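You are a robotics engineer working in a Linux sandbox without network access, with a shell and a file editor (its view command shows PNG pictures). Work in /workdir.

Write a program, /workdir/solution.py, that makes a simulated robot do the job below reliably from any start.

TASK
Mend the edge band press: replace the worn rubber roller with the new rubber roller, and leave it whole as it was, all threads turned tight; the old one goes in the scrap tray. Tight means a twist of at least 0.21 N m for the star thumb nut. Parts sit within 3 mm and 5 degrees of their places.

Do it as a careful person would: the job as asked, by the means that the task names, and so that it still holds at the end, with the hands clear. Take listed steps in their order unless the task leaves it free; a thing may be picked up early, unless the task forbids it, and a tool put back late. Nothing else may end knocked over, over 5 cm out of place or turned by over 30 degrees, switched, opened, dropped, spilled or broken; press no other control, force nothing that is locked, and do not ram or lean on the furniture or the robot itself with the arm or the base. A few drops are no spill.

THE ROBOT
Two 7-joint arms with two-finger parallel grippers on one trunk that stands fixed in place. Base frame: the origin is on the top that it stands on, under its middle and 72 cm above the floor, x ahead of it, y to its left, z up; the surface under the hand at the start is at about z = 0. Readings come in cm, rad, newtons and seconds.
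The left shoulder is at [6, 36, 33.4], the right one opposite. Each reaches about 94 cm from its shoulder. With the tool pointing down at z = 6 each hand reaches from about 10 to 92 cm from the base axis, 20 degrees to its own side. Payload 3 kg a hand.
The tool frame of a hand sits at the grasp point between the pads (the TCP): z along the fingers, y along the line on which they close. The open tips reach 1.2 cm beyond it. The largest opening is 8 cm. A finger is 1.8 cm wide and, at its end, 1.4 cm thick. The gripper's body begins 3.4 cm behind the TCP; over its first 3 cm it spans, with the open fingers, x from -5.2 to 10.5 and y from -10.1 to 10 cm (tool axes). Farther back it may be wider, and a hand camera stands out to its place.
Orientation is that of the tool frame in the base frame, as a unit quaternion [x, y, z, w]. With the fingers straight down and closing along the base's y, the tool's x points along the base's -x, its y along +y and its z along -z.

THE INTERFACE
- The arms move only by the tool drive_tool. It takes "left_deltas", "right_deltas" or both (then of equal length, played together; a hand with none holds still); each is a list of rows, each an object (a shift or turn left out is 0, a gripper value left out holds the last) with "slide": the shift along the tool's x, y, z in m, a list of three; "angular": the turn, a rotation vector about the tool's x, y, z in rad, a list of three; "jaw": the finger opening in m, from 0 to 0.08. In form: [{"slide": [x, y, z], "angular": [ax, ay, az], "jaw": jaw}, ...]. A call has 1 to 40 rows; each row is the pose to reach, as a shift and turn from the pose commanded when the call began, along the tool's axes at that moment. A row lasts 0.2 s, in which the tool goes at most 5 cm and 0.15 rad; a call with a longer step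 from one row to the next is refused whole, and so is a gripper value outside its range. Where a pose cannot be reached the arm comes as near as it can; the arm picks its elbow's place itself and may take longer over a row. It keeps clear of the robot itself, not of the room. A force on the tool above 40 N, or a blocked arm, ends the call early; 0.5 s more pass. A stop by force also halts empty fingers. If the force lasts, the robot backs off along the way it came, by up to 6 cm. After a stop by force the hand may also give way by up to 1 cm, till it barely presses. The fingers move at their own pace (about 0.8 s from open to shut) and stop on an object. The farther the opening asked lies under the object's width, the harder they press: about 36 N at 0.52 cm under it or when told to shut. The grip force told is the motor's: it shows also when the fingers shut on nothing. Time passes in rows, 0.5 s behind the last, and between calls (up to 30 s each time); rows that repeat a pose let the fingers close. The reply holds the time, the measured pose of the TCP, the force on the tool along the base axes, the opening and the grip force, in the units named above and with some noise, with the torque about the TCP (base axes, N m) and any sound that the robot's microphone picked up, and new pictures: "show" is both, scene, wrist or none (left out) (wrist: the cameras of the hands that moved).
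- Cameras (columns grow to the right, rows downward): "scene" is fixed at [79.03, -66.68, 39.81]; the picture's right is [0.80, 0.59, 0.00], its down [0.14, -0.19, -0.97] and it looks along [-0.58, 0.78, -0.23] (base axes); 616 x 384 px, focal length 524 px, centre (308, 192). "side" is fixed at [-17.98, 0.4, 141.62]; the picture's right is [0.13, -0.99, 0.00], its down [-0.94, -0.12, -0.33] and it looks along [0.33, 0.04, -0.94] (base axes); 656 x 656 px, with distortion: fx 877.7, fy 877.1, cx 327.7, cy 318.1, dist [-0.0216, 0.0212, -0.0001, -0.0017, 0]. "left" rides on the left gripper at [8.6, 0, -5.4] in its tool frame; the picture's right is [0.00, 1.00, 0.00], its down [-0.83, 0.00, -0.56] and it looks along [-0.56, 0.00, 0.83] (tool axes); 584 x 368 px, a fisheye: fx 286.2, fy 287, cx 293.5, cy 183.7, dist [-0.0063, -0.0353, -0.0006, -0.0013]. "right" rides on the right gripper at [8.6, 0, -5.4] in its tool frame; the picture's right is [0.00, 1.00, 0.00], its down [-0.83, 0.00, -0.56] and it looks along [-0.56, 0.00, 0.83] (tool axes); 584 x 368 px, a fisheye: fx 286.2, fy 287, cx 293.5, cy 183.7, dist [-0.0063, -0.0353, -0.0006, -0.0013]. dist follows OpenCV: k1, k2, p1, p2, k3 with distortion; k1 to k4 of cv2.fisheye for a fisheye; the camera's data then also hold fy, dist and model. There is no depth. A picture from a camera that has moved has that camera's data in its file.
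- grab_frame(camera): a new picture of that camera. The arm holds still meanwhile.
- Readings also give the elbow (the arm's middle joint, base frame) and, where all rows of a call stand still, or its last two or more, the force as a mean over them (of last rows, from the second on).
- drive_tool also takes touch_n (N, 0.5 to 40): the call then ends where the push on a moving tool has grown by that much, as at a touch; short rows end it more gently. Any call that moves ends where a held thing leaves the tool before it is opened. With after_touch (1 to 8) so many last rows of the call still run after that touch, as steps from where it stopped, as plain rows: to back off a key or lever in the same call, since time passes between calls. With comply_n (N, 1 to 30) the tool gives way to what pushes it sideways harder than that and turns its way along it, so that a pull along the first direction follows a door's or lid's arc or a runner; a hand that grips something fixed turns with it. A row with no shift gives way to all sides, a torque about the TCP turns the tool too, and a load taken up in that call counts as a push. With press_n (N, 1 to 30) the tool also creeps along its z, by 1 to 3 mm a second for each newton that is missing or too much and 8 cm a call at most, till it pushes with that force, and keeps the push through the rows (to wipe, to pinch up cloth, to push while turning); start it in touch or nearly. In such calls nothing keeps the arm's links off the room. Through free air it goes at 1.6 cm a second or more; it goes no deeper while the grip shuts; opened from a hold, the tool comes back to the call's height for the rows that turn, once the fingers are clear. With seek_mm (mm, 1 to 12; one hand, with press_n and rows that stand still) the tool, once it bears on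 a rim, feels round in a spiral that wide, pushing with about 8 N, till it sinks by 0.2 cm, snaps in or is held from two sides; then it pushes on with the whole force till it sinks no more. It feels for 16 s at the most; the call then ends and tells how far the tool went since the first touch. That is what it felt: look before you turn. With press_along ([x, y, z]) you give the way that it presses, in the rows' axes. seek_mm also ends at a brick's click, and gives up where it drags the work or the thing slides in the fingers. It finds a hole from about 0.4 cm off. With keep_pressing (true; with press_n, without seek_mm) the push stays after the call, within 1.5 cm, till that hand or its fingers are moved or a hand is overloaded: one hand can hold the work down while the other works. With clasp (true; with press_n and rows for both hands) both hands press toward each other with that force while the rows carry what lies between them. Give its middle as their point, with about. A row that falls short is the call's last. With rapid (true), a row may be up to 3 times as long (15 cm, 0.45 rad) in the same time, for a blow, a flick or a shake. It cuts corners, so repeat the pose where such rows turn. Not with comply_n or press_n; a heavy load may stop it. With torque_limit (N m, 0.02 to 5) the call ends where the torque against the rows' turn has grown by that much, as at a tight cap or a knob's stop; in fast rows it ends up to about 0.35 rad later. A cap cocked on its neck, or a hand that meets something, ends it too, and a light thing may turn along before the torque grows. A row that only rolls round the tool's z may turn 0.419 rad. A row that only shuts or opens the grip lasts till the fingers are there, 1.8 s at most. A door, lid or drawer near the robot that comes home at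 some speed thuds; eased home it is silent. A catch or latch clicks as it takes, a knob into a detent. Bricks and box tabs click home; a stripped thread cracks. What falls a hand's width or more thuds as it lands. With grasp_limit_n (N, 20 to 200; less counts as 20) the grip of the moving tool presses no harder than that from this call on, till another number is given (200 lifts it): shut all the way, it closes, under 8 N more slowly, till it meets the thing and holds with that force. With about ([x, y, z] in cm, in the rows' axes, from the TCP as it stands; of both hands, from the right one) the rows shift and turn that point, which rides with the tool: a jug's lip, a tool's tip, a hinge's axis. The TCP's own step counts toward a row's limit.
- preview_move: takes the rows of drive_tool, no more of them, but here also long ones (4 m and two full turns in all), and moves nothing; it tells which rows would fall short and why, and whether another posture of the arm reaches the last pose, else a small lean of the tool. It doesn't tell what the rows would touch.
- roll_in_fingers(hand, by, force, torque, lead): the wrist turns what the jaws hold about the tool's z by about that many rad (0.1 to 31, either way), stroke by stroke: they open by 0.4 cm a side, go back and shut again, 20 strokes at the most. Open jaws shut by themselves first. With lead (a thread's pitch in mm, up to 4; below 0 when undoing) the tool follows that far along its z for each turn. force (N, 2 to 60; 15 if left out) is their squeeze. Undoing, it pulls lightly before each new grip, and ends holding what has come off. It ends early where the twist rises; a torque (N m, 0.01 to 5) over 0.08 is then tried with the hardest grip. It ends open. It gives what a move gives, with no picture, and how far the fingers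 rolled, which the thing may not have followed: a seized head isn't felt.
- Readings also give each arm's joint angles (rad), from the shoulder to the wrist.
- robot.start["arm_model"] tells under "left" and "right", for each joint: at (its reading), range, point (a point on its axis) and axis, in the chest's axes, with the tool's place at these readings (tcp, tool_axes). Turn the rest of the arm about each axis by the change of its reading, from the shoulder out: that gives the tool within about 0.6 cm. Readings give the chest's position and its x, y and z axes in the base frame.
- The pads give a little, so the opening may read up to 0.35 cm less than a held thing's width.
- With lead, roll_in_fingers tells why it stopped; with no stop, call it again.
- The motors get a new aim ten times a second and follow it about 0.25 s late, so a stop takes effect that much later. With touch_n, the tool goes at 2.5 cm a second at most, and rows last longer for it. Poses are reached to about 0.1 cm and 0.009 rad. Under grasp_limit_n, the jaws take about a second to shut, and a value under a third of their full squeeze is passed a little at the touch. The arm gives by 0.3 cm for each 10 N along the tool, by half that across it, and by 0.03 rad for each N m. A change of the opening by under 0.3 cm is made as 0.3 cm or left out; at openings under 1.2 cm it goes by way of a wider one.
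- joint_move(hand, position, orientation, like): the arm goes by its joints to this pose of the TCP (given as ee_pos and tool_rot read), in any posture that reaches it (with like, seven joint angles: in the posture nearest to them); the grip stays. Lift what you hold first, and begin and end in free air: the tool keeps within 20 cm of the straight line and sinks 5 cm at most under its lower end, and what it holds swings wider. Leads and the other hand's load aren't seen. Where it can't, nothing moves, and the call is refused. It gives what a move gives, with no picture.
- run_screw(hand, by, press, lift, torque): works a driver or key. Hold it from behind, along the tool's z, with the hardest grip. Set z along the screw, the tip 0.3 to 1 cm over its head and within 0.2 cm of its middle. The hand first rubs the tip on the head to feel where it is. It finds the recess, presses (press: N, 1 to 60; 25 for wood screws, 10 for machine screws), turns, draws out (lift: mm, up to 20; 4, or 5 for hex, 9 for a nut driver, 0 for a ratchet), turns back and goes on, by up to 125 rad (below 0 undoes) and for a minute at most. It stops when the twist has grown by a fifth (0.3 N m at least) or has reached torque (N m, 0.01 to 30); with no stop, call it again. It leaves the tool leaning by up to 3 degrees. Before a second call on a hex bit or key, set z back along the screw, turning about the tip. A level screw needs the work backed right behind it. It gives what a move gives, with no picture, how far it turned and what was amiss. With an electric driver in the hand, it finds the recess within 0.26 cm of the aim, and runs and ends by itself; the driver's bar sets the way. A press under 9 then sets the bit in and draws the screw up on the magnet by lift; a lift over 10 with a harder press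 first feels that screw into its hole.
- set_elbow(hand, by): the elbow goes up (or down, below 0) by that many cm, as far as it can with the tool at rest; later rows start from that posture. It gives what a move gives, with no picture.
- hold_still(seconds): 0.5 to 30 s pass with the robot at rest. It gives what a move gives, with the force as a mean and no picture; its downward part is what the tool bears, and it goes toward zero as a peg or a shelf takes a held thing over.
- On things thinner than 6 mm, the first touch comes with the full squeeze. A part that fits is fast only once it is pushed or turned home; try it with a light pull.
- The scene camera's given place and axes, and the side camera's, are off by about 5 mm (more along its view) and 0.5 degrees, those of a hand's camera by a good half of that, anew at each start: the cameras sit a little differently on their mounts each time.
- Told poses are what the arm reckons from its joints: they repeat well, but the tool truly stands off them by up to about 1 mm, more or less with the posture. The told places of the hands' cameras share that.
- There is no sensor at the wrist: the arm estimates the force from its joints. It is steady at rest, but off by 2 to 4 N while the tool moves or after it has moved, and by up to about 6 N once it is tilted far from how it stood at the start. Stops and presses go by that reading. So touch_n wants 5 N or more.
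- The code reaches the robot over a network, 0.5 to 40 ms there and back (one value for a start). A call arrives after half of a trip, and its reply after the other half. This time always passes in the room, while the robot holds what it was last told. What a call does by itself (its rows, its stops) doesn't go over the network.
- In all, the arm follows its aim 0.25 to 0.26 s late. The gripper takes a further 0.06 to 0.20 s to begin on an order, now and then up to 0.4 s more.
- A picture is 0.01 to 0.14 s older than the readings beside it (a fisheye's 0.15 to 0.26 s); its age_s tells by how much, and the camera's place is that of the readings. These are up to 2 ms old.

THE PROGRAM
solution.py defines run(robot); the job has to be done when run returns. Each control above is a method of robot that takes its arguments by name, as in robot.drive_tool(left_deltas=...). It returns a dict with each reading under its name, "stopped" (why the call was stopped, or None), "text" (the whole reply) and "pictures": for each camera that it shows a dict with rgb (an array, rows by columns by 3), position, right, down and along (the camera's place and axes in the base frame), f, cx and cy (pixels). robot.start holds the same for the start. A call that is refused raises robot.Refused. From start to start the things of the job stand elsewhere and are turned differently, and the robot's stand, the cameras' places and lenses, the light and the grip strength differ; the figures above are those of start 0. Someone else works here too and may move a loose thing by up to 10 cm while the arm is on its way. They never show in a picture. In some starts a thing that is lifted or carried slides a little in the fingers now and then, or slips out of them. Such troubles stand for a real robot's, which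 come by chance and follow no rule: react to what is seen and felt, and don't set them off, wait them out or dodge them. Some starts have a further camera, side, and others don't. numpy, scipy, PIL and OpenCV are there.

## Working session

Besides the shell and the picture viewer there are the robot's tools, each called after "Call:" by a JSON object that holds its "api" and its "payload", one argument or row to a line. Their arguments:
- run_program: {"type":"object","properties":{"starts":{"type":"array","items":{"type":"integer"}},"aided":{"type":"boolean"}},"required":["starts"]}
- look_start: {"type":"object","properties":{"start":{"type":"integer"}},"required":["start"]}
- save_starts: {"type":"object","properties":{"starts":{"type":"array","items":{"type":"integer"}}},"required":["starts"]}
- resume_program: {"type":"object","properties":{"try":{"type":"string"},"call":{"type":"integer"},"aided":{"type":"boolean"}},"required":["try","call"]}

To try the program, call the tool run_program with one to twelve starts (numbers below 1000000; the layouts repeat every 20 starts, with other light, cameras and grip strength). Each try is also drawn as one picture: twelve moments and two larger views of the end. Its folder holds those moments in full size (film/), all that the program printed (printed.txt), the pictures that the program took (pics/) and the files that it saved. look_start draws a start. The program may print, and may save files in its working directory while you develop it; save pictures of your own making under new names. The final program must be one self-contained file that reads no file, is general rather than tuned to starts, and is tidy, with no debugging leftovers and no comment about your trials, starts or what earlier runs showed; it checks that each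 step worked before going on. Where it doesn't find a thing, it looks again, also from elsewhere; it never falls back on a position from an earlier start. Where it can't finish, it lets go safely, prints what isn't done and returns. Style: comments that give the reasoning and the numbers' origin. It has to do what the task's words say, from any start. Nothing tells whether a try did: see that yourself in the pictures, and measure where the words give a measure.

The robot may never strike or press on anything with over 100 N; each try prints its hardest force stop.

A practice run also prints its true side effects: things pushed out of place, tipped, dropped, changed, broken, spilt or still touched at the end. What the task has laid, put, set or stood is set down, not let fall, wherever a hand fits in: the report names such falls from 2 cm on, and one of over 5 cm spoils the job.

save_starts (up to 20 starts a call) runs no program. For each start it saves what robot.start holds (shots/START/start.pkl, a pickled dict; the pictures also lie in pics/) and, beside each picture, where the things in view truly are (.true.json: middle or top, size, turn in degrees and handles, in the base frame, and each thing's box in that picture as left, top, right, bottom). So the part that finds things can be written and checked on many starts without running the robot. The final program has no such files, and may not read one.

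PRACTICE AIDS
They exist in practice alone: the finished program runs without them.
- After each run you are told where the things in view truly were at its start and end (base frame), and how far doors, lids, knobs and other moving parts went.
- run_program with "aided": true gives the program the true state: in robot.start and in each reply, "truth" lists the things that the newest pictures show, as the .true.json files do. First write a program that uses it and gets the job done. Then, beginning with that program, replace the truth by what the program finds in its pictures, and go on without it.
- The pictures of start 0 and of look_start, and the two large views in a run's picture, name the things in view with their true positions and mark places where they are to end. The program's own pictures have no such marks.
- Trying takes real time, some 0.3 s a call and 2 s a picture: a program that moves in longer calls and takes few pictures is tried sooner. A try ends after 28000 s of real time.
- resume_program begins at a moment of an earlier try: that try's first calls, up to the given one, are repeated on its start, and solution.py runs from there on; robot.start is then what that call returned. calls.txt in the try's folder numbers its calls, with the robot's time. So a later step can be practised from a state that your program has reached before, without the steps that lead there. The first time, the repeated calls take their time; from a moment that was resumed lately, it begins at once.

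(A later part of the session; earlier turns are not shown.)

Call:
{"api": "run_program", "payload": {
  "starts": [0,1,2,6,7,10,13,17],
  "aided": true
}}

```text
start 0: the program ran to its end; ended at 2176 s after 1292 calls; force stops 1, the hardest at 40 N; side effects: none; picture: runs/013_start0/film.png
truly, at the start (base frame, cm): steel roller middle [22.9, 13.0, 6.8], turned -90.0 degrees; steel roller middle [22.9, 3.0, 6.8], turned -90.0 degrees; new rubber roller middle [15.7, -11.3, 3.8], turned 124.0 degrees; brass collar middle [22.9, 8.0, 8.8], turned -90.0 degrees; roller yoke middle [22.9, 8.0, 9.8], turned -90.0 degrees; spacer sleeve middle [22.9, 17.8, 11.1], turned -90.0 degrees; spacer sleeve middle [22.9, -1.8, 11.1], turned -90.0 degrees; finger guard middle [22.9, 8.0, 12.3], turned -90.0 degrees; star thumb nut middle [22.9, 17.8, 13.6], turned -90.0 degrees; star thumb nut middle [22.9, -1.8, 13.6], turned -90.0 degrees; worn rubber roller middle [22.9, 8.0, 6.2], turned -90.0 degrees; scrap top [23.9, -24.0, 2.2], turned -90.0 degrees; lid middle [76.0, 6.0, 23.6], turned 70.0 degrees; press leaflet middle [59.4, 30.5, 13.3], turned -90.0 degrees; hinge leaflet middle [59.4, -14.5, 13.3], turned -90.0 degrees; white spirit bottle middle [76.0, 6.0, 12.2], turned 70.0 degrees
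truly, at the end (base frame, cm): steel roller middle [22.9, 13.0, 6.8], turned -90.0 degrees; steel roller middle [23.0, 3.0, 6.8], turned -90.0 degrees; new rubber roller middle [23.0, 8.0, 6.2], turned 163.0 degrees; brass collar middle [23.0, 8.0, 8.8], turned -148.0 degrees; roller yoke middle [23.0, 8.0, 9.8], turned -90.0 degrees; spacer sleeve middle [23.0, 17.7, 11.1], turned -89.0 degrees; spacer sleeve middle [22.9, -1.9, 11.1], turned -115.0 degrees; finger guard middle [23.0, 8.0, 12.3], turned -90.0 degrees; star thumb nut middle [22.9, 17.8, 13.6], turned -162.0 degrees; star thumb nut middle [23.0, -1.8, 13.6], turned -130.0 degrees; worn rubber roller middle [23.8, -24.3, 4.2], turned -140.0 degrees; scrap top [23.9, -24.1, 2.2], turned -90.0 degrees
truly, parts that move: clamp screw turns from 0 (shut) to 1080 (open) degrees: 0 at the start, 0 to 0 on the way, 0 at the end
19 messages; last: The press is mended, and the worn roller is in the scrap tray.

start 1: the program ran to its end; ended at 14 s after 7 calls; force stops 1, the hardest at 44 N; side effects: none; picture: runs/013_start1/film.png
truly, at the start (base frame, cm): steel roller middle [22.9, 23.0, 6.8], turned -90.0 degrees; steel roller middle [22.9, 13.0, 6.8], turned -90.0 degrees; new rubber roller middle [19.9, -1.0, 3.8], turned -90.0 degrees; brass collar middle [22.9, 18.0, 8.8], turned -90.0 degrees; roller yoke middle [22.9, 18.0, 9.8], turned -90.0 degrees; spacer sleeve middle [22.9, 27.8, 11.1], turned -90.0 degrees; spacer sleeve middle [22.9, 8.2, 11.1], turned -90.0 degrees; finger guard middle [22.9, 18.0, 12.3], turned -90.0 degrees; star thumb nut middle [22.9, 27.8, 13.6], turned -90.0 degrees; star thumb nut middle [22.9, 8.2, 13.6], turned -90.0 degrees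; worn rubber roller middle [22.9, 18.0, 6.2], turned -90.0 degrees; scrap top [23.9, -14.0, 2.2], turned -90.0 degrees; lid middle [76.0, 16.0, 23.6], turned 70.0 degrees; hinge leaflet middle [59.4, -4.5, 13.3], turned -90.0 degrees; white spirit bottle middle [76.0, 16.0, 12.2], turned 70.0 degrees; press leaflet middle [59.4, 40.5, 13.3], turned -90.0 degrees
truly, at the end (base frame, cm): steel roller middle [22.9, 23.0, 6.8], turned -90.0 degrees; steel roller middle [22.9, 13.0, 6.8], turned -90.0 degrees; new rubber roller middle [19.9, -1.0, 3.8], turned -90.0 degrees; brass collar middle [22.9, 18.0, 8.8], turned -90.0 degrees; roller yoke middle [22.9, 18.0, 9.8], turned -90.0 degrees; spacer sleeve middle [22.9, 27.8, 11.1], turned -90.0 degrees; spacer sleeve middle [22.9, 8.2, 11.1], turned -90.0 degrees; finger guard middle [22.9, 18.0, 12.3], turned -90.0 degrees; star thumb nut middle [22.9, 27.8, 13.6], turned -90.0 degrees; star thumb nut middle [22.9, 8.2, 13.6], turned -90.0 degrees; worn rubber roller middle [22.9, 18.0, 6.2], turned -90.0 degrees; scrap top [23.9, -14.0, 2.2], turned -90.0 degrees; insulating tape middle [37.0, -87.0, 46.8], turned 40.0 degrees
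2 messages; last: While clearing the hands: the right hand was stopped on its way.

start 2: the program ran to its end; ended at 311 s after 226 calls; force stops 0; side effects: none; picture: runs/013_start2/film.png
truly, at the start (base frame, cm): steel roller middle [27.9, 18.0, 6.8], turned -90.0 degrees; steel roller middle [27.9, 8.0, 6.8], turned -90.0 degrees; new rubber roller middle [19.8, -5.6, 3.8], turned -106.0 degrees; brass collar middle [27.9, 13.0, 8.8], turned -90.0 degrees; roller yoke middle [27.9, 13.0, 9.8], turned -90.0 degrees; spacer sleeve middle [27.9, 22.8, 11.1], turned -90.0 degrees; spacer sleeve middle [27.9, 3.2, 11.1], turned -90.0 degrees; finger guard middle [27.9, 13.0, 12.3], turned -90.0 degrees; star thumb nut middle [27.9, 22.8, 13.6], turned -90.0 degrees; star thumb nut middle [27.9, 3.2, 13.6], turned -90.0 degrees; worn rubber roller middle [27.9, 13.0, 6.2], turned -90.0 degrees; scrap top [28.9, -19.0, 2.2], turned -90.0 degrees; hinge leaflet middle [64.4, -9.5, 13.3], turned -90.0 degrees; lid middle [81.0, 11.0, 23.6], turned 70.0 degrees; white spirit bottle middle [81.0, 11.0, 12.2], turned 70.0 degrees; press leaflet middle [64.4, 35.5, 13.3], turned -90.0 degrees
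truly, at the end (base frame, cm): steel roller middle [27.9, 18.0, 6.8], turned -90.0 degrees; steel roller middle [27.9, 8.0, 6.8], turned -90.0 degrees; new rubber roller middle [19.8, -5.6, 3.8], turned -106.0 degrees; brass collar middle [27.9, 13.0, 8.8], turned -90.0 degrees; roller yoke middle [27.9, 13.0, 9.8], turned -90.0 degrees; spacer sleeve middle [27.9, 22.8, 11.1], turned -90.0 degrees; spacer sleeve middle [27.9, 3.2, 11.1], turned -90.0 degrees; finger guard middle [27.9, 13.0, 12.3], turned -90.0 degrees; star thumb nut middle [27.9, 22.8, 14.3], turned 131.0 degrees; star thumb nut middle [38.1, -4.9, 2.9], turned 85.0 degrees; worn rubber roller middle [27.9, 13.0, 6.2], turned -90.0 degrees; scrap top [28.9, -19.0, 2.2], turned -90.0 degrees; press base middle [27.4, 13.0, 7.8], turned -90.0 degrees; press job board middle [36.9, 13.0, 1.9], turned -90.0 degrees; scrap tray middle [28.9, -19.0, 3.6], turned -90.0 degrees
52 messages; last: While clearing the hands: the right hand fell short of its aim.

start 6: the program ran to its end; ended at 14 s after 7 calls; force stops 1, the hardest at 43 N; side effects: none; picture: runs/013_start6/film.png
truly, at the start (base frame, cm): steel roller middle [22.9, 23.0, 6.8], turned -90.0 degrees; steel roller middle [22.9, 13.0, 6.8], turned -90.0 degrees; new rubber roller middle [15.1, 1.4, 3.8], turned 167.0 degrees; brass collar middle [22.9, 18.0, 8.8], turned -90.0 degrees; roller yoke middle [22.9, 18.0, 9.8], turned -90.0 degrees; spacer sleeve middle [22.9, 27.8, 11.1], turned -90.0 degrees; spacer sleeve middle [22.9, 8.2, 11.1], turned -90.0 degrees; finger guard middle [22.9, 18.0, 12.3], turned -90.0 degrees; star thumb nut middle [22.9, 27.8, 13.6], turned -90.0 degrees; star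 thumb nut middle [22.9, 8.2, 13.6], turned -90.0 degrees; worn rubber roller middle [22.9, 18.0, 6.2], turned -90.0 degrees; scrap top [27.2, -7.4, 2.2], turned 51.0 degrees; hinge leaflet middle [59.4, -4.5, 13.3], turned -90.0 degrees; lid middle [76.0, 16.0, 23.6], turned 70.0 degrees; white spirit bottle middle [76.0, 16.0, 12.2], turned 70.0 degrees; scrap tray middle [27.2, -7.4, 3.6], turned 51.0 degrees
truly, at the end (base frame, cm): steel roller middle [22.9, 23.0, 6.8], turned -90.0 degrees; steel roller middle [22.9, 13.0, 6.8], turned -90.0 degrees; new rubber roller middle [15.1, 1.4, 3.8], turned 167.0 degrees; brass collar middle [22.9, 18.0, 8.8], turned -90.0 degrees; roller yoke middle [22.9, 18.0, 9.8], turned -90.0 degrees; spacer sleeve middle [22.9, 27.8, 11.1], turned -90.0 degrees; spacer sleeve middle [22.9, 8.2, 11.1], turned -90.0 degrees; finger guard middle [22.9, 18.0, 12.3], turned -90.0 degrees; star thumb nut middle [22.9, 27.8, 13.6], turned -90.0 degrees; star thumb nut middle [22.9, 8.2, 13.6], turned -90.0 degrees; worn rubber roller middle [22.9, 18.0, 6.2], turned -90.0 degrees; scrap top [27.2, -7.4, 2.2], turned 51.0 degrees
2 messages; last: While clearing the hands: the right hand was stopped on its way.

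start 7: the program ran to its end; ended at 367 s after 171 calls; force stops 0; side effects: none; picture: runs/013_start7/film.png
truly, at the start (base frame, cm): steel roller middle [27.9, 8.0, 6.8], turned -90.0 degrees; steel roller middle [27.9, -2.0, 6.8], turned -90.0 degrees; new rubber roller middle [15.2, -18.4, 2.2], turned 94.0 degrees; brass collar middle [27.9, 3.0, 8.8], turned -90.0 degrees; roller yoke middle [27.9, 3.0, 9.8], turned -90.0 degrees; spacer sleeve middle [27.9, -6.8, 11.1], turned -90.0 degrees; finger guard middle [27.9, 3.0, 12.3], turned -90.0 degrees; star thumb nut middle [27.9, 12.8, 13.6], turned -90.0 degrees; star thumb nut middle [27.9, -6.8, 13.6], turned -90.0 degrees; worn rubber roller middle [27.9, 3.0, 6.2], turned -90.0 degrees; scrap top [29.9, -21.3, 2.2], turned 6.0 degrees; press leaflet middle [64.4, 25.5, 13.3], turned -90.0 degrees; lid middle [81.0, 1.0, 23.6], turned 70.0 degrees; hinge leaflet middle [64.4, -19.5, 13.3], turned -90.0 degrees; scrap tray middle [29.9, -21.3, 3.6], turned 6.0 degrees; white spirit bottle middle [81.0, 1.0, 12.2], turned 70.0 degrees
truly, at the end (base frame, cm): steel roller middle [27.9, 8.0, 6.8], turned -90.0 degrees; steel roller middle [27.9, -2.0, 6.8], turned -90.0 degrees; new rubber roller middle [15.2, -18.4, 2.2], turned 94.0 degrees; brass collar middle [27.9, 3.0, 8.8], turned -90.0 degrees; roller yoke middle [27.9, 3.0, 9.8], turned -90.0 degrees; spacer sleeve middle [27.9, -6.8, 11.1], turned -90.0 degrees; finger guard middle [27.9, 3.0, 12.3], turned -90.0 degrees; star thumb nut middle [27.9, 12.8, 13.6], turned -90.0 degrees; star thumb nut middle [27.9, -6.8, 13.6], turned -90.0 degrees; worn rubber roller middle [27.9, 3.0, 6.2], turned -90.0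 degrees; scrap top [29.9, -21.3, 2.2], turned 6.0 degrees
11 messages; last: Stopped, as the new roller could not be handled in 10 tries.  Not done: new roller made ready, star nut taken off, star nut taken off, finger guard ta

start 10: the program ran to its end; ended at 312 s after 227 calls; force stops 0; side effects: none; picture: runs/013_start10/film.png
truly, at the start (base frame, cm): steel roller middle [27.9, 18.0, 6.8], turned -90.0 degrees; steel roller middle [27.9, 8.0, 6.8], turned -90.0 degrees; new rubber roller middle [22.8, -9.0, 3.8], turned -108.0 degrees; brass collar middle [27.9, 13.0, 8.8], turned -90.0 degrees; roller yoke middle [27.9, 13.0, 9.8], turned -90.0 degrees; finger guard middle [27.9, 13.0, 12.3], turned -90.0 degrees; star thumb nut middle [27.9, 22.8, 13.6], turned -90.0 degrees; star thumb nut middle [27.9, 3.2, 13.6], turned -90.0 degrees; worn rubber roller middle [27.9, 13.0, 6.2], turned -90.0 degrees; scrap top [28.9, -19.0, 2.2], turned -90.0 degrees; hinge leaflet middle [64.4, -9.5, 13.3], turned -90.0 degrees; press leaflet middle [64.4, 35.5, 13.3], turned -90.0 degrees; lid middle [81.0, 11.0, 23.6], turned 70.0 degrees; press job board middle [36.9, 13.0, 1.9], turned -90.0 degrees; scrap tray middle [28.9, -19.0, 3.6], turned -90.0 degrees; press base middle [27.4, 13.0, 7.8], turned -90.0 degrees
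truly, at the end (base frame, cm): steel roller middle [27.9, 18.0, 6.8], turned -90.0 degrees; steel roller middle [27.9, 8.0, 6.8], turned -90.0 degrees; new rubber roller middle [22.8, -9.0, 3.8], turned -108.0 degrees; brass collar middle [27.9, 13.0, 8.8], turned -90.0 degrees; roller yoke middle [27.9, 13.0, 9.8], turned -90.0 degrees; finger guard middle [27.9, 13.0, 12.3], turned -90.0 degrees; star thumb nut middle [27.9, 22.8, 14.3], turned 130.0 degrees; star thumb nut middle [37.9, -4.8, 2.9], turned 83.0 degrees; worn rubber roller middle [27.9, 13.0, 6.2], turned -90.0 degrees; scrap top [28.9, -19.0, 2.2], turned -90.0 degrees; press base middle [27.4, 13.0, 7.8], turned -90.0 degrees; press job board middle [36.9, 13.0, 1.9], turned -90.0 degrees; scrap tray middle [28.9, -19.0, 3.6], turned -90.0 degrees
52 messages; last: While clearing the hands: the right hand fell short of its aim.

start 13: the program ran to its end; ended at 222 s after 202 calls; force stops 0; side effects: none; picture: runs/013_start13/film.png
truly, at the start (base frame, cm): steel roller middle [27.9, 28.0, 6.8], turned -90.0 degrees; steel roller middle [27.9, 18.0, 6.8], turned -90.0 degrees; new rubber roller middle [37.1, 18.8, 3.8], turned -66.0 degrees; brass collar middle [27.9, 23.0, 8.8], turned -90.0 degrees; roller yoke middle [27.9, 23.0, 9.8], turned -90.0 degrees; spacer sleeve middle [27.9, 32.8, 11.1], turned -90.0 degrees; spacer sleeve middle [27.9, 13.2, 11.1], turned -90.0 degrees; finger guard middle [27.9, 23.0, 12.3], turned -90.0 degrees; star thumb nut middle [27.9, 32.8, 13.6], turned -90.0 degrees; star thumb nut middle [27.9, 13.2, 13.6], turned -90.0 degrees; worn rubber roller middle [27.9, 23.0, 6.2], turned -90.0 degrees; scrap top [28.9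, -9.0, 2.2], turned -90.0 degrees; hinge leaflet middle [64.4, 0.5, 13.3], turned -90.0 degrees; press leaflet middle [64.4, 45.5, 13.3], turned -90.0 degrees; lid middle [81.0, 21.0, 23.6], turned 70.0 degrees; scrap tray middle [28.9, -9.0, 3.6], turned -90.0 degrees
truly, at the end (base frame, cm): steel roller middle [27.9, 28.0, 6.8], turned -90.0 degrees; steel roller middle [27.9, 18.0, 6.8], turned -90.0 degrees; new rubber roller middle [37.1, 18.8, 3.8], turned -66.0 degrees; brass collar middle [27.9, 23.0, 8.8], turned -90.0 degrees; roller yoke middle [27.9, 23.0, 9.8], turned -90.0 degrees; spacer sleeve middle [27.9, 32.8, 11.1], turned -90.0 degrees; spacer sleeve middle [27.9, 13.2, 11.1], turned -90.0 degrees; finger guard middle [27.9, 23.0, 12.3], turned -90.0 degrees; star thumb nut middle [27.9, 32.8, 13.6], turned -90.0 degrees; star thumb nut middle [27.9, 13.2, 14.3], turned 137.0 degrees; worn rubber roller middle [27.9, 23.0, 6.2], turned -90.0 degrees; scrap top [28.9, -9.0, 2.2], turned -90.0 degrees; press base middle [27.4, 23.0, 7.8], turned -90.0 degrees; press job board middle [36.9, 23.0, 1.9], turned -90.0 degrees; scrap tray middle [28.9, -9.0, 3.6], turned -90.0 degrees; hinge leaflet middle [64.4, 0.5, 13.3], turned -90.0 degrees
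52 messages; last: While clearing the hands: the right hand fell short of its aim.

start 17: the program ran to its end; ended at 320 s after 226 calls; force stops 0; side effects: none; picture: runs/013_start17/film.png
truly, at the start (base frame, cm): steel roller middle [27.9, 8.0, 6.8], turned -90.0 degrees; steel roller middle [27.9, -2.0, 6.8], turned -90.0 degrees; new rubber roller middle [34.1, -18.3, 3.8], turned -110.0 degrees; brass collar middle [27.9, 3.0, 8.8], turned -90.0 degrees; roller yoke middle [27.9, 3.0, 9.8], turned -90.0 degrees; finger guard middle [27.9, 3.0, 12.3], turned -90.0 degrees; star thumb nut middle [27.9, 12.8, 13.6], turned -90.0 degrees; star thumb nut middle [27.9, -6.8, 13.6], turned -90.0 degrees; worn rubber roller middle [27.9, 3.0, 6.2], turned -90.0 degrees; scrap top [21.1, -22.6, 2.2], turned 146.0 degrees; press leaflet middle [64.4, 25.5, 13.3], turned -90.0 degrees; hinge leaflet middle [64.4, -19.5, 13.3], turned -90.0 degrees; lid middle [81.0, 1.0, 23.6], turned 70.0 degrees
truly, at the end (base frame, cm): steel roller middle [27.9, 8.0, 6.8], turned -90.0 degrees; steel roller middle [27.9, -2.0, 6.8], turned -90.0 degrees; new rubber roller middle [34.1, -18.3, 3.8], turned -110.0 degrees; brass collar middle [27.9, 3.0, 8.8], turned -90.0 degrees; roller yoke middle [27.9, 3.0, 9.8], turned -90.0 degrees; finger guard middle [27.9, 3.0, 12.3], turned -90.0 degrees; star thumb nut middle [27.9, 12.8, 14.3], turned 134.0 degrees; star thumb nut middle [39.0, -15.0, 2.9], turned 104.0 degrees; worn rubber roller middle [27.9, 3.0, 6.2], turned -90.0 degrees; scrap top [21.1, -22.6, 2.2], turned 146.0 degrees; press base middle [27.4, 3.0, 7.8], turned -90.0 degrees; press job board middle [36.9, 3.0, 1.9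], turned -90.0 degrees; scrap tray middle [21.1, -22.6, 3.6], turned 146.0 degrees
52 messages; last: While clearing the hands: the right hand fell short of its aim.
```

```bash
cd /workdir/runs; cut -c1-220 013_start1/log.txt; echo; grep -n -m1 -B8 -A6 "^SAY" 013_start2/log.txt | cut -c1-700; echo; grep -E "^(STEP|EXAM|PRESS|BEST|SAY|TEXT|[0-9]+ preview)" 013_start7/log.txt | cut -c1-250 | head -24
```

```text
1 t1 drive l 3  [38.02, 51.96, 48.01] yaw -0.00 z(-0.002 0.000) F [0.2, 0.1, -0.3] gap 8.01 q7 -0.436  
2 t4 drive r 9  [32.97, -2.0, 36.0] yaw -0.34 z(-0.420 0.001) F [-1.1, 1.2, 0.1] gap 8.01 q7 0.674  
3 pic right
PRESS [23.179 17.568] 0.349 [0. 0. 0.] [0. 0. 0.]
4 t6 drive r 8  [26.15, 10.6, 25.02] yaw 0.57 z(-0.006 -0.002) F [-0.5, 0.6, -0.8] gap 8.01 q7 1.141  
5 pic right
6 t8 drive r 11  [23.54, 21.64, 26.36] yaw 0.46 z(0.006 0.002) F [-0.7, 0.9, -0.4] gap 8.01 q7 1.361  
SAY Stopped, as the right hand fell short of its aim.  Not done: new roller made ready, star nut taken off, star nut taken off, finger guard taken off, spacer sleeve taken off, spacer sleeve taken off, yoke taken off, br
7 t14 drive r 28  [37.51, -49.51, 47.28] yaw 0.23 z(-0.004 0.010) F [-2.0, 3.8, -2.3] gap 8.01 q7 0.005 the force on the tool passed its limit at 44 N (the readings 
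SAY While clearing the hands: the right hand was stopped on its way.

83-81 preview right hand would fall short: row 1, 2, 3, 4 (row 1: joint 7 at its end (1 is at the shoulder); short by 4.1 cm and 0.262 rad; another posture of the arm reaches the last pose)
84-82 preview right hand would fall short: row 1, 2, 3, 4, 5 (row 1: joint 7 at its end (1 is at the shoulder); short by 2.7 cm and 0.209 rad; another posture of the arm reaches the last pose)
85-83 preview right hand would fall short: row 1, 2, 3, 4 (row 1: joint 7 at its end (1 is at the shoulder); short by 3.7 cm and 0.209 rad; another posture of the arm reaches the last pose)
86-84 preview right hand would fall short: row 1, 2, 3, 4, 5, 6 (row 1: joint 7 at its end (1 is at the shoulder); short by 2.4 cm and 0.262 rad; another posture of the arm reaches the last pose)
87-85 preview right hand would fall short: row 1, 2, 3, 4 (row 1: joint 2, 7 at its end (1 is at the shoulder); short by 2.6 cm and 0.157 rad; another posture of the arm reaches the last pose)
88-86 preview right hand would fall short: row 1, 2, 3, 4 (row 1: joint 7 at its end (1 is at the shoulder); short by 4.0 cm and 0.279 rad; another posture of the arm reaches the last pose)
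89-87 preview right hand would fall short: row 1, 2, 3, 4, 5 (row 1: joint 7 at its end (1 is at the shoulder); short by 2.8 cm and 0.227 rad; another posture of the arm reaches the last pose)
90-88 preview right hand would fall short: row 1, 2, 3, 4, 5 (row 1: joint 7 at its end (1 is at the shoulder); short by 2.9 cm and 0.262 rad; another posture of the arm reaches the last pose)
91:SAY Trying again, as there is no free place for the star nut.
92-89 t208 drive r 2 T [27.89, 22.74, 17.04] yaw -64.52 z(-0.008 -0.005) F [0.8, 1.0, 0.1] gap 3.04 q7 -3.377  
93-90 preview right hand would fall short: row 3, 4 (row 3: joint 7 at its end (1 is at the shoulder); short by 2.3 cm and 0.017 rad; another posture of the arm reaches the last pose)
94-91 preview right hand would fall short: row 2, 3, 4 (row 2: joint 2, 7 at its end (1 is at the shoulder); short by 4.4 cm and 0.105 rad; another posture of the arm reaches the last pose)
95-92 preview right hand would fall short: row 2, 3, 4 (row 2: joint 7 at its end (1 is at the shoulder); short by 9.4 cm and 0.332 rad; another posture of the arm reaches the last pose)
96-93 preview right hand would fall short: row 1, 2, 3, 4, 5, 6 (row 1: joint 7 at its end (1 is at the shoulder); short by 2.1 cm and 0.227 rad; another posture of the arm reaches the last pose)
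97-94 preview right hand would fall short: row 1, 2, 3, 4 (row 1: joint 7 at its end (1 is at the shoulder); short by 3.1 cm and 0.175 rad; another posture of the arm reaches the last pose)

PRESS [27.762  3.056] 0.011 [0. 0. 0.] [0. 0. 0.]
PRESS [27.808  3.03 ] 0.037 [ 0.11 -0.17 -0.25] [ 0.82 -0.07  0.11]
STEP 15 t25 stand_new_roller new roller
BEST 0.93 level
EXAM new roller True askew [ 15.15 -18.25   2.2 ] lean 90 yaw 4.67 ('TRUE', [15.2, -18.4, 2.2], 90, 94.0, 'err', array([-0.05,  0.15, -0.  ]))
23 preview left hand would fall short: row 1, 2, 3, 4, 5, 6, 7, 8, 9 (row 1: the arm would meet the other arm; short by 0.5 cm and 0.244 rad; another posture of the arm reaches the last pose)
SAY Trying again, as the left hand cannot get at the new roller.
28 preview left hand would fall short: row 7 (row 7: the arm would meet the other arm; short by 1.6 cm and 0.035 rad; no clear posture reaches the last pose from here; it does with the tool turned by [0.0, 0.262
29 preview left hand would fall short: row 7 (row 7: the arm would meet the other arm; short by 0.9 cm and 0.017 rad; no clear posture reaches the last pose from here; it does with the tool turned by [0.07, 0.24
30 preview left hand would fall short: row 7 (row 7: the arm would meet the other arm; short by 0.5 cm and 0.017 rad; no clear posture reaches the last pose from here; it does with the tool turned by [0.14, 0.22
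31 preview left hand would fall short: row 7 (row 7: the arm would meet the other arm; short by 0.5 cm and 0.017 rad; no clear posture reaches the last pose from here; it does with the tool turned by [0.192, 0.1
32 preview left hand would fall short: row 7 (row 7: the arm would meet the other arm; short by 0.5 cm and 0.017 rad; no clear posture reaches the last pose from here; it does with the tool turned by [-0.227, -0
36 preview left hand would fall short: row 2 (row 2: the arm would meet the other arm; short by 0.8 cm and 0.279 rad; no clear posture reaches the last pose from here; it does with the tool turned by [-0.227, -0
BEST 0.94 level
EXAM new roller True askew [ 15.11 -18.34   2.2 ] lean 90 yaw 4.99 ('TRUE', [15.2, -18.4, 2.2], 90, 94.0, 'err', array([-0.09,  0.06, -0.  ]))
40 preview left hand would fall short: row 2, 3, 4, 5, 6, 7, 8, 9 (row 2: the arm would meet the other arm; short by 2.5 cm and 0.087 rad; another posture of the arm reaches the last pose)
SAY Trying again, as the left hand cannot get at the new roller.
46 preview left hand would fall short: row 7 (row 7: the arm would meet the other arm; short by 0.9 cm and 0.017 rad; no clear posture reaches the last pose from here; it does with the tool turned by [0.0, 0.262
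47 preview left hand would fall short: row 7 (row 7: the arm would meet the other arm; short by 0.5 cm and 0.017 rad; no clear posture reaches the last pose from here; it does with the tool turned by [0.07, 0.26
48 preview left hand would fall short: row 7 (row 7: the arm would meet the other arm; short by 0.6 cm and 0.017 rad; no clear posture reaches the last pose from here; it does with the tool turned by [0.122, 0.2
49 preview left hand would fall short: row 7 (row 7: the arm would meet the other arm; short by 0.6 cm and 0.017 rad; no clear posture reaches the last pose from here; it does with the tool turned by [0.192, 0.1
50 preview left hand would fall short: row 7 (row 7: the arm would meet the other arm; short by 0.5 cm and 0.017 rad; no clear posture reaches the last pose from here; it does with the tool turned by [-0.227, -0
54 preview left hand would fall short: row 2 (row 2: the arm would meet the other arm; short by 1.2 cm and 0.401 rad; no clear posture reaches the last pose from here; it does with the tool turned by [-0.227, -0
BEST 0.93 level
```

```bash
cd /workdir/runs && grep -E "^(STEP|EXAM|PRESS|INHAND|SAY|TEXT)" 013_start0/log.txt | cut -c1-150 | awk 'NR>22' | head -120
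```

```text
EXAM scrap tray False level [ 24.58 -22.98   8.2 ] lean 0 yaw 89.01 ('TRUE', [23.9, -24.1, 3.6], 0, -90.0, 'err', array([0.68, 1.12, 4.6 ]))
EXAM scrap tray False askew [ 24.42 -22.04   7.99] lean 0 yaw 179.87 ('TRUE', [23.9, -24.1, 3.6], 0, -90.0, 'err', array([0.52, 2.06, 4.39]))
EXAM scrap tray True level [ 22.9  -23.38   8.07] lean 0 yaw -90.16 ('TRUE', [23.9, -24.1, 3.6], 0, -90.0, 'err', array([-1.  ,  0.72,  4.47]))
EXAM worn roller True askew [ 23.75 -24.39   4.44] lean 3 yaw -3.74 ('TRUE', [23.7, -24.4, 4.2], 0, -140.0, 'err', array([0.05, 0.01, 0.24]))
SAY Trying again, as the right hand cannot get at the worn roller.
EXAM scrap tray True level [ 24.51 -22.69   8.12] lean 0 yaw -91.39 ('TRUE', [23.9, -24.1, 3.6], 0, -90.0, 'err', array([0.61, 1.41, 4.52]))
EXAM worn roller True askew [ 23.86 -24.59   4.42] lean 3 yaw -148.44 ('TRUE', [23.7, -24.4, 4.2], 0, -140.0, 'err', array([ 0.16, -0.19,  0.22]))
SAY Trying again, as the right hand cannot get at the worn roller.
EXAM scrap tray False level [ 24.51 -22.69   8.12] lean 0 yaw -91.39 ('TRUE', [23.9, -24.1, 3.6], 0, -90.0, 'err', array([0.61, 1.41, 4.52]))
EXAM scrap tray False askew [ 24.43 -21.92   8.15] lean 0 yaw 179.84 ('TRUE', [23.9, -24.1, 3.6], 0, -90.0, 'err', array([0.53, 2.18, 4.55]))
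EXAM scrap tray False askew [ 23.62 -20.81   8.17] lean 0 yaw 179.90 ('TRUE', [23.9, -24.1, 3.6], 0, -90.0, 'err', array([-0.28,  3.29,  4.57]))
EXAM scrap tray False askew [ 22.42 -22.98   8.24] lean 0 yaw -76.23 ('TRUE', [23.9, -24.1, 3.6], 0, -90.0, 'err', array([-1.48,  1.12,  4.64]))
EXAM scrap tray False askew [ 24.29 -23.3    8.16] lean 0 yaw 0.17 ('TRUE', [23.9, -24.1, 3.6], 0, -90.0, 'err', array([0.39, 0.8 , 4.56]))
EXAM scrap tray True level [ 22.72 -23.75   8.27] lean 0 yaw 90.04 ('TRUE', [23.9, -24.1, 3.6], 0, -90.0, 'err', array([-1.18,  0.35,  4.67]))
EXAM worn roller False askew [ 23.86 -24.59   4.42] lean 3 yaw -148.44 ('TRUE', [23.7, -24.4, 4.2], 0, -140.0, 'err', array([ 0.16, -0.19,  0.22]))
SAY Trying again, as the left hand fell short of its aim.
TEXT time: 914.1 | left_ee_pos: [23.17, -22.92, 23.27] | left_tool_rot: [0.008, 1.0, 0.0, 0.0] | left_force: [1.4, -0.2, -2.6] | left_wrist_torque: [-
EXAM scrap tray True level [ 23.94 -24.44   3.55] lean 0 yaw 0.25 ('TRUE', [23.9, -24.1, 3.6], 0, -90.0, 'err', array([ 0.04, -0.34, -0.05]))
EXAM worn roller True level [ 23.75 -24.44   4.2 ] lean 0 yaw 1.40 ('TRUE', [23.7, -24.4, 4.2], 0, -140.0, 'err', array([ 0.05, -0.04,  0.  ]))
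STEP 517 t975 put_on new roller
PRESS [23.073  7.943] -0.002 [ 0.14 -0.1  -0.13] [ 0.44 -0.12 -0.12]
EXAM new roller True level [ 33.01 -10.21   3.8 ] lean 0 yaw -0.89 ('TRUE', [32.9, -10.1, 3.8], 0, 124.0, 'err', array([ 0.11, -0.11, -0.  ]))
INHAND settle new roller [-0.06 -0.03 -0.06] tilt 0
INHAND settle new roller [-0.07  0.07 -0.01] tilt 0
INHAND settle new roller [-0.05  0.02  0.  ] tilt 1
SAY Trying again, as the new roller did not go on.
PRESS [23.005  7.895] 0.046 [ 0.14 -0.1  -0.13] [ 0.44 -0.12 -0.12]
EXAM new roller True level [33.03 -9.16  3.8 ] lean 0 yaw 1.81 ('TRUE', [33.0, -9.0, 3.8], 0, 143.0, 'err', array([ 0.03, -0.16, -0.  ]))
INHAND settle new roller [-0.08  0.01  0.02] tilt 0
INHAND settle new roller [-0.15  0.05 -0.  ] tilt 0
INHAND settle new roller [-0.17  0.08  0.07] tilt 0
SAY Trying again, as the new roller did not go on.
PRESS [23.019  7.881] 0.091 [ 0.14 -0.1  -0.13] [ 0.44 -0.12 -0.12]
EXAM new roller True level [33.05 -9.1   3.8 ] lean 0 yaw -0.25 ('TRUE', [32.9, -9.0, 3.8], 0, 123.0, 'err', array([ 0.15, -0.1 , -0.  ]))
INHAND settle new roller [-0.14  0.01  0.01] tilt 0
INHAND settle new roller [-0.13  0.02 -0.07] tilt 0
INHAND settle new roller [-0.13 -0.02 -0.04] tilt 0
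SAY Trying again, as the new roller did not go on.
PRESS [23.012  7.881] 0.082 [ 0.14 -0.1  -0.13] [ 0.44 -0.12 -0.12]
EXAM new roller True level [33.13 -9.18  3.8 ] lean 0 yaw 0.13 ('TRUE', [33.1, -9.1, 3.8], 0, 144.0, 'err', array([ 0.03, -0.08, -0.  ]))
INHAND settle new roller [-0.12  0.   -0.01] tilt 0
STEP 697 t1198 put_on brass collar
EXAM brass collar True level [42.66 -8.    2.4 ] lean 0 yaw 1.56 ('TRUE', [42.6, -7.9, 2.4], 0, -90.0, 'err', array([ 0.06, -0.1 , -0.  ]))
INHAND settle brass collar [-0.07  0.03 -0.01] tilt 1
INHAND settle brass collar [-0.06  0.07 -0.01] tilt 1
INHAND settle brass collar [-0.05 -0.04 -0.05] tilt 1
SAY Trying again, as the brass collar did not go on.
PRESS [23.036  7.89 ] -0.033 [ 0.14 -0.1  -0.13] [ 0.44 -0.12 -0.12]
EXAM brass collar True level [ 33.19 -10.14   2.4 ] lean 0 yaw 2.17 ('TRUE', [33.1, -10.0, 2.4], 0, -140.0, 'err', array([ 0.09, -0.14, -0.  ]))
INHAND settle brass collar [-0.2   0.04 -0.04] tilt 1
STEP 771 t1287 put_on yoke
PRESS [22.991  7.925] 0.058 [ 0.14 -0.1  -0.13] [ 0.44 -0.12 -0.12]
EXAM yoke True level [36.05  7.92  2.2 ] lean 0 yaw 0.10 ('TRUE', [35.9, 8.0, 2.2], 0, -90.0, 'err', array([ 0.15, -0.08, -0.  ]))
INHAND settle yoke [-0.08  0.04 -0.04] tilt 0
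SAY Trying again, as the yoke did not go on.
PRESS [23.013  7.912] 0.058 [ 0.14 -0.1  -0.13] [ 0.44 -0.12 -0.12]
EXAM yoke True level [36.08  7.9   2.2 ] lean 0 yaw 0.19 ('TRUE', [36.0, 8.0, 2.2], 0, -90.0, 'err', array([ 0.08, -0.1 , -0.  ]))
INHAND settle yoke [-0.19  0.05 -0.01] tilt 0
SAY Trying again, as the yoke did not go on.
PRESS [23.029  7.866] 0.107 [ 0.14 -0.1  -0.13] [ 0.44 -0.12 -0.12]
EXAM yoke True level [36.22  7.96  2.2 ] lean 0 yaw -0.02 ('TRUE', [36.1, 8.1, 2.2], 0, -90.0, 'err', array([ 0.12, -0.14, -0.  ]))
INHAND settle yoke [-0.09  0.05  0.02] tilt 0
SAY Trying again, as the yoke did not go on.
PRESS [23.039  7.94 ] 0.073 [ 0.14 -0.1  -0.13] [ 0.44 -0.12 -0.12]
EXAM yoke True level [36.07  7.89  2.2 ] lean 0 yaw -0.14 ('TRUE', [36.0, 8.0, 2.2], 0, -90.0, 'err', array([ 0.07, -0.11, -0.  ]))
INHAND settle yoke [-0.1  -0.02  0.01] tilt 0
SAY Trying again, as the yoke did not go on.
PRESS [23.052  7.898] -0.033 [ 0.14 -0.1  -0.13] [ 0.44 -0.12 -0.12]
EXAM yoke True level [36.06  8.02  2.2 ] lean 0 yaw 0.24 ('TRUE', [36.0, 8.1, 2.2], 0, -90.0, 'err', array([ 0.06, -0.08, -0.  ]))
INHAND settle yoke [-0.14 -0.02 -0.02] tilt 0
SAY Trying again, as the yoke did not go on.
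PRESS [23.024  7.932] 0.041 [ 0.14 -0.1  -0.13] [ 0.44 -0.12 -0.12]
EXAM yoke True level [36.15  7.9   2.2 ] lean 0 yaw -0.20 ('TRUE', [36.0, 8.0, 2.2], 0, -90.0, 'err', array([ 0.15, -0.1 , -0.  ]))
INHAND settle yoke [-0.11 -0.   -0.02] tilt 0
SAY Trying again, as the yoke did not go on.
PRESS [22.982  7.926] 0.013 [ 0.14 -0.1  -0.13] [ 0.44 -0.12 -0.12]
EXAM yoke True level [36.12  8.    2.2 ] lean 0 yaw 0.21 ('TRUE', [36.0, 8.1, 2.2], 0, -90.0, 'err', array([ 0.12, -0.1 , -0.  ]))
INHAND settle yoke [-0.11  0.   -0.03] tilt 0
SAY Trying again, as the yoke did not go on.
PRESS [23.047  7.851] 0.036 [ 0.14 -0.1  -0.13] [ 0.44 -0.12 -0.12]
EXAM yoke True level [35.97  7.97  2.2 ] lean 0 yaw -0.08 ('TRUE', [35.9, 8.1, 2.2], 0, -90.0, 'err', array([ 0.07, -0.13, -0.  ]))
INHAND settle yoke [-0.1  -0.01 -0.01] tilt 0
STEP 1029 t1655 put_on spacer sleeve
EXAM spacer sleeve True level [ 39.06 -16.11   2.7 ] lean 0 yaw 2.03 ('TRUE', [39.0, -16.0, 2.7], 0, -139.0, 'err', array([ 0.06, -0.11, -0.  ]))
INHAND settle spacer sleeve [0.05 0.05 0.05] tilt 0
STEP 1053 t1691 put_on spacer sleeve
EXAM spacer sleeve True level [ 34.93 -15.08   2.7 ] lean 0 yaw -6.26 ('TRUE', [34.9, -15.0, 2.7], 0, -120.0, 'err', array([ 0.03, -0.08, -0.  ]))
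INHAND settle spacer sleeve [-0.01 -0.04 -0.07] tilt 0
INHAND settle spacer sleeve [ 0.01  0.03 -0.06] tilt 1
INHAND settle spacer sleeve [ 0.02  0.04 -0.04] tilt 1
SAY Trying again, as the spacer sleeve did not go on.
PRESS [23.061  7.911] -0.034 [ 0.14 -0.1  -0.13] [ 0.44 -0.12 -0.12]
EXAM spacer sleeve True level [ 33.   -10.16   2.7 ] lean 0 yaw -3.33 ('TRUE', [33.0, -10.1, 2.7], 0, -117.0, 'err', array([ 0.  , -0.06, -0.  ]))
INHAND settle spacer sleeve [ 0.01 -0.02 -0.01] tilt 0
INHAND settle spacer sleeve [-0.02  0.01 -0.06] tilt 0
INHAND settle spacer sleeve [-0.03 -0.02 -0.06] tilt 0
SAY Trying again, as the spacer sleeve did not go on.
PRESS [23.013  7.895] 0.056 [ 0.14 -0.1  -0.13] [ 0.44 -0.12 -0.12]
EXAM spacer sleeve True level [ 33.09 -10.17   2.7 ] lean 0 yaw -6.06 ('TRUE', [33.0, -10.1, 2.7], 0, -116.0, 'err', array([ 0.09, -0.07, -0.  ]))
INHAND settle spacer sleeve [ 0.05 -0.01 -0.02] tilt 0
STEP 1181 t1835 put_on finger guard
PRESS [22.986  7.891] 0.081 [ 0.14 -0.1  -0.13] [ 0.44 -0.12 -0.12]
EXAM finger guard True level [43.11  7.89  2.05] lean 0 yaw -0.04 ('TRUE', [43.0, 8.0, 2.1], 0, -90.0, 'err', array([ 0.11, -0.11, -0.05]))
INHAND settle finger guard [-0.14  0.    0.  ] tilt 0
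STEP 1206 t1866 put_on star nut
PRESS [23.025  7.871] 0.049 [ 0.14 -0.1  -0.13] [ 0.44 -0.12 -0.12]
EXAM star nut True level [ 30.67 -15.11   2.85] lean 0 yaw -16.34 ('TRUE', [30.6, -15.0, 2.9], 0, 54.0, 'err', array([ 0.07, -0.11, -0.05]))
INHAND settle star nut [-0.07 -0.01  0.02] tilt 0
INHAND settle star nut [-0.1   0.   -0.04] tilt 0
STEP 1254 t2024 put_on star nut
PRESS [23.025  7.915] 0.017 [ 0.14 -0.1  -0.13] [ 0.44 -0.12 -0.12]
EXAM star nut True level [ 38.64 -11.09   2.85] lean 0 yaw 0.79 ('TRUE', [38.6, -11.0, 2.9], 0, 93.0, 'err', array([ 0.04, -0.09, -0.05]))
INHAND settle star nut [-0.07  0.03 -0.07] tilt 1
SAY The press is mended, and the worn roller is in the scrap tray.
```

```bash
cd /workdir/runs && awk '/^STEP 517/{f=1} f' 013_start0/log.txt | cut -c1-135 | sed -n 1,48p
```

```text
STEP 517 t975 put_on new roller
518 t985 drive l 30  [37.85, 51.88, 48.35] yaw 0.11 z(0.002 0.000) F [1.7, -1.1, -2.4] gap 5.81 q7 0.311  
519 t991 joint l 0  [37.83, 51.83, 48.34] yaw 0.11 z(-0.000 0.002) F [1.0, -0.2, -1.9] gap 5.81 q7 -0.475 (None, None) 
520 t996 drive r 24  [23.06, 7.91, 18.94] yaw -0.00 z(0.000 -0.002) F [-0.8, -0.8, 2.5] gap 5.86 q7 0.555  
521 pic right
PRESS [23.073  7.943] -0.002 [ 0.14 -0.1  -0.13] [ 0.44 -0.12 -0.12]
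523 t999 drive r 9  [33.94, -10.16, 13.43] yaw -0.00 z(0.000 0.000) F [-0.8, 1.5, 1.0] gap 5.86 q7 0.063  
524 pic right
EXAM new roller True level [ 33.01 -10.21   3.8 ] lean 0 yaw -0.89 ('TRUE', [32.9, -10.1, 3.8], 0, 124.0, 'err', array([ 0.11, -0.11, -
526 t1000 drive r 2  [33.93, -10.14, 13.44] yaw -0.00 z(0.000 0.000) F [-0.8, 1.2, 1.0] gap 5.86 q7 0.065  
527 t1003 drive r 14  [33.0, -10.26, 8.58] yaw 90.00 z(-0.001 0.001) F [-1.3, -0.5, 2.4] gap 5.86 q7 -1.332  
528 t1005 drive r 6 T [33.13, -10.19, 5.79] yaw 89.84 z(0.001 0.001) F [-0.5, 0.0, 2.5] gap 5.86 q7 -1.496  
529 t1006 drive r 2 T [32.87, -10.23, 5.45] yaw 89.84 z(0.000 0.003) F [-0.1, -0.4, 0.5] gap 5.86 q7 -1.513  
530 t1007 drive r 2 T [33.09, -10.2, 5.23] yaw 90.41 z(0.006 -0.006) F [1.0, -0.9, 1.3] gap 5.86 q7 -1.522  
531 t1008 drive r 2  [33.08, -10.2, 5.23] yaw 90.41 z(0.006 -0.006) F [0.5, -0.9, 1.2] gap 4.37 q7 -1.522  
532 t1009 drive r 2 T [33.06, -10.13, 5.82] yaw 90.41 z(0.006 -0.006) F [0.3, -1.2, -1.0] gap 4.37 q7 -1.489  
533 t1014 drive r 21  [23.1, 7.87, 14.88] yaw 109.70 z(-0.004 -0.002) F [-0.4, -0.3, -0.9] gap 4.37 q7 -1.087  
534 t1015 drive r 2 T [23.1, 7.97, 14.62] yaw 110.20 z(0.007 -0.005) F [0.4, 0.4, 0.1] gap 4.37 q7 -1.094  
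535 t1016 drive r 1 T [23.11, 8.0, 14.49] yaw 109.70 z(0.000 -0.010) F [0.7, 0.9, -0.5] gap 4.37 q7 -1.093  
536 t1016 drive r 1 T [22.99, 7.91, 14.35] yaw 110.20 z(0.007 -0.005) F [-0.1, 0.4, 1.1] gap 4.37 q7 -1.1  
537 t1017 drive r 1 T [23.1, 7.98, 14.23] yaw 110.20 z(-0.005 -0.004) F [0.0, 0.0, -0.2] gap 4.37 q7 -1.115  
538 t1018 drive r 1 T [23.08, 7.94, 14.07] yaw 109.70 z(0.005 -0.006) F [-1.1, 1.3, 0.0] gap 4.37 q7 -1.101  
539 pic right
INHAND settle new roller [-0.06 -0.03 -0.06] tilt 0
540 t1019 drive r 23 T [23.03, 7.93, 13.79] yaw 109.79 z(0.005 -0.006) F [-1.2, 1.0, 1.0] gap 4.37 q7 -1.11 the force on the tool chang
541 t1020 drive r 33 T [23.0, 7.94, 13.75] yaw 109.79 z(0.005 -0.006) F [-0.5, 0.2, 2.2] gap 4.37 q7 -1.11 the force on the tool change
542 t1021 drive r 2 T [23.05, 7.88, 14.47] yaw 109.79 z(0.005 -0.006) F [1.6, 0.0, -1.5] gap 4.37 q7 -1.089  
543 t1022 drive r 2  [23.2, 7.81, 14.89] yaw 110.11 z(-0.001 -0.009) F [0.8, -0.8, -1.6] gap 4.37 q7 -1.089  
544 t1023 drive r 2 T [23.09, 7.72, 14.64] yaw 110.11 z(0.008 -0.003) F [-1.5, 1.3, -0.5] gap 4.37 q7 -1.091  
545 t1023 drive r 1 T [23.17, 7.81, 14.42] yaw 109.79 z(-0.004 -0.002) F [0.1, 1.0, 1.3] gap 4.37 q7 -1.103  
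546 t1024 drive r 1 T [23.13, 7.77, 14.35] yaw 109.79 z(-0.000 -0.007) F [1.1, 0.1, 2.7] gap 4.37 q7 -1.098  
547 t1025 drive r 1 T [23.1, 7.76, 14.23] yaw 110.37 z(0.011 -0.005) F [-0.4, -0.2, -0.1] gap 4.37 q7 -1.105  
548 t1025 drive r 1 T [23.19, 7.76, 14.12] yaw 109.95 z(-0.001 -0.004) F [-0.7, -0.5, -0.4] gap 4.37 q7 -1.112  
549 pic right
INHAND settle new roller [-0.07  0.07 -0.01] tilt 0
550 t1026 drive r 23 T [23.14, 7.72, 13.87] yaw 109.95 z(-0.001 -0.004) F [0.7, -1.9, 2.4] gap 4.37 q7 -1.119 the force on the tool cha
551 t1028 drive r 34 T [23.19, 7.74, 13.87] yaw 109.95 z(-0.006 -0.005) F [-1.3, -0.9, 3.0] gap 4.37 q7 -1.121 the force on the tool ch
552 t1028 drive r 2 T [23.18, 7.72, 14.52] yaw 109.95 z(-0.006 -0.005) F [0.5, -1.4, 0.6] gap 4.37 q7 -1.101  
553 t1029 drive r 2  [22.97, 8.13, 14.84] yaw 109.95 z(0.008 -0.006) F [-0.2, -1.3, 0.1] gap 4.37 q7 -1.08  
554 t1030 drive r 1 T [22.98, 8.14, 14.61] yaw 109.95 z(-0.006 -0.005) F [0.2, -0.1, 0.1] gap 4.37 q7 -1.096  
555 t1031 drive r 1 T [23.06, 8.2, 14.49] yaw 109.95 z(0.008 -0.006) F [-1.3, -0.1, -1.0] gap 4.37 q7 -1.093  
556 t1032 drive r 1 T [22.97, 8.12, 14.28] yaw 109.95 z(0.000 -0.000) F [0.9, 0.0, -0.5] gap 4.37 q7 -1.105  
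557 t1032 drive r 1 T [22.97, 8.12, 14.27] yaw 109.95 z(0.005 -0.006) F [2.0, 0.7, -0.3] gap 4.37 q7 -1.096  
558 t1033 drive r 1 T [23.04, 8.18, 14.13] yaw 110.36 z(-0.001 -0.012) F [1.6, 0.2, -0.3] gap 4.37 q7 -1.112  
559 pic right
INHAND settle new roller [-0.05  0.02  0.  ] tilt 1
560 t1034 drive r 24 T [23.06, 8.15, 13.87] yaw 110.36 z(-0.000 -0.014) F [0.1, -0.9, 2.0] gap 4.37 q7 -1.119 the force on the tool cha
561 t1035 drive r 34 T [23.06, 8.16, 13.87] yaw 110.36 z(-0.000 -0.014) F [-1.1, -0.1, 1.7] gap 4.37 q7 -1.121 the force on the tool ch
```

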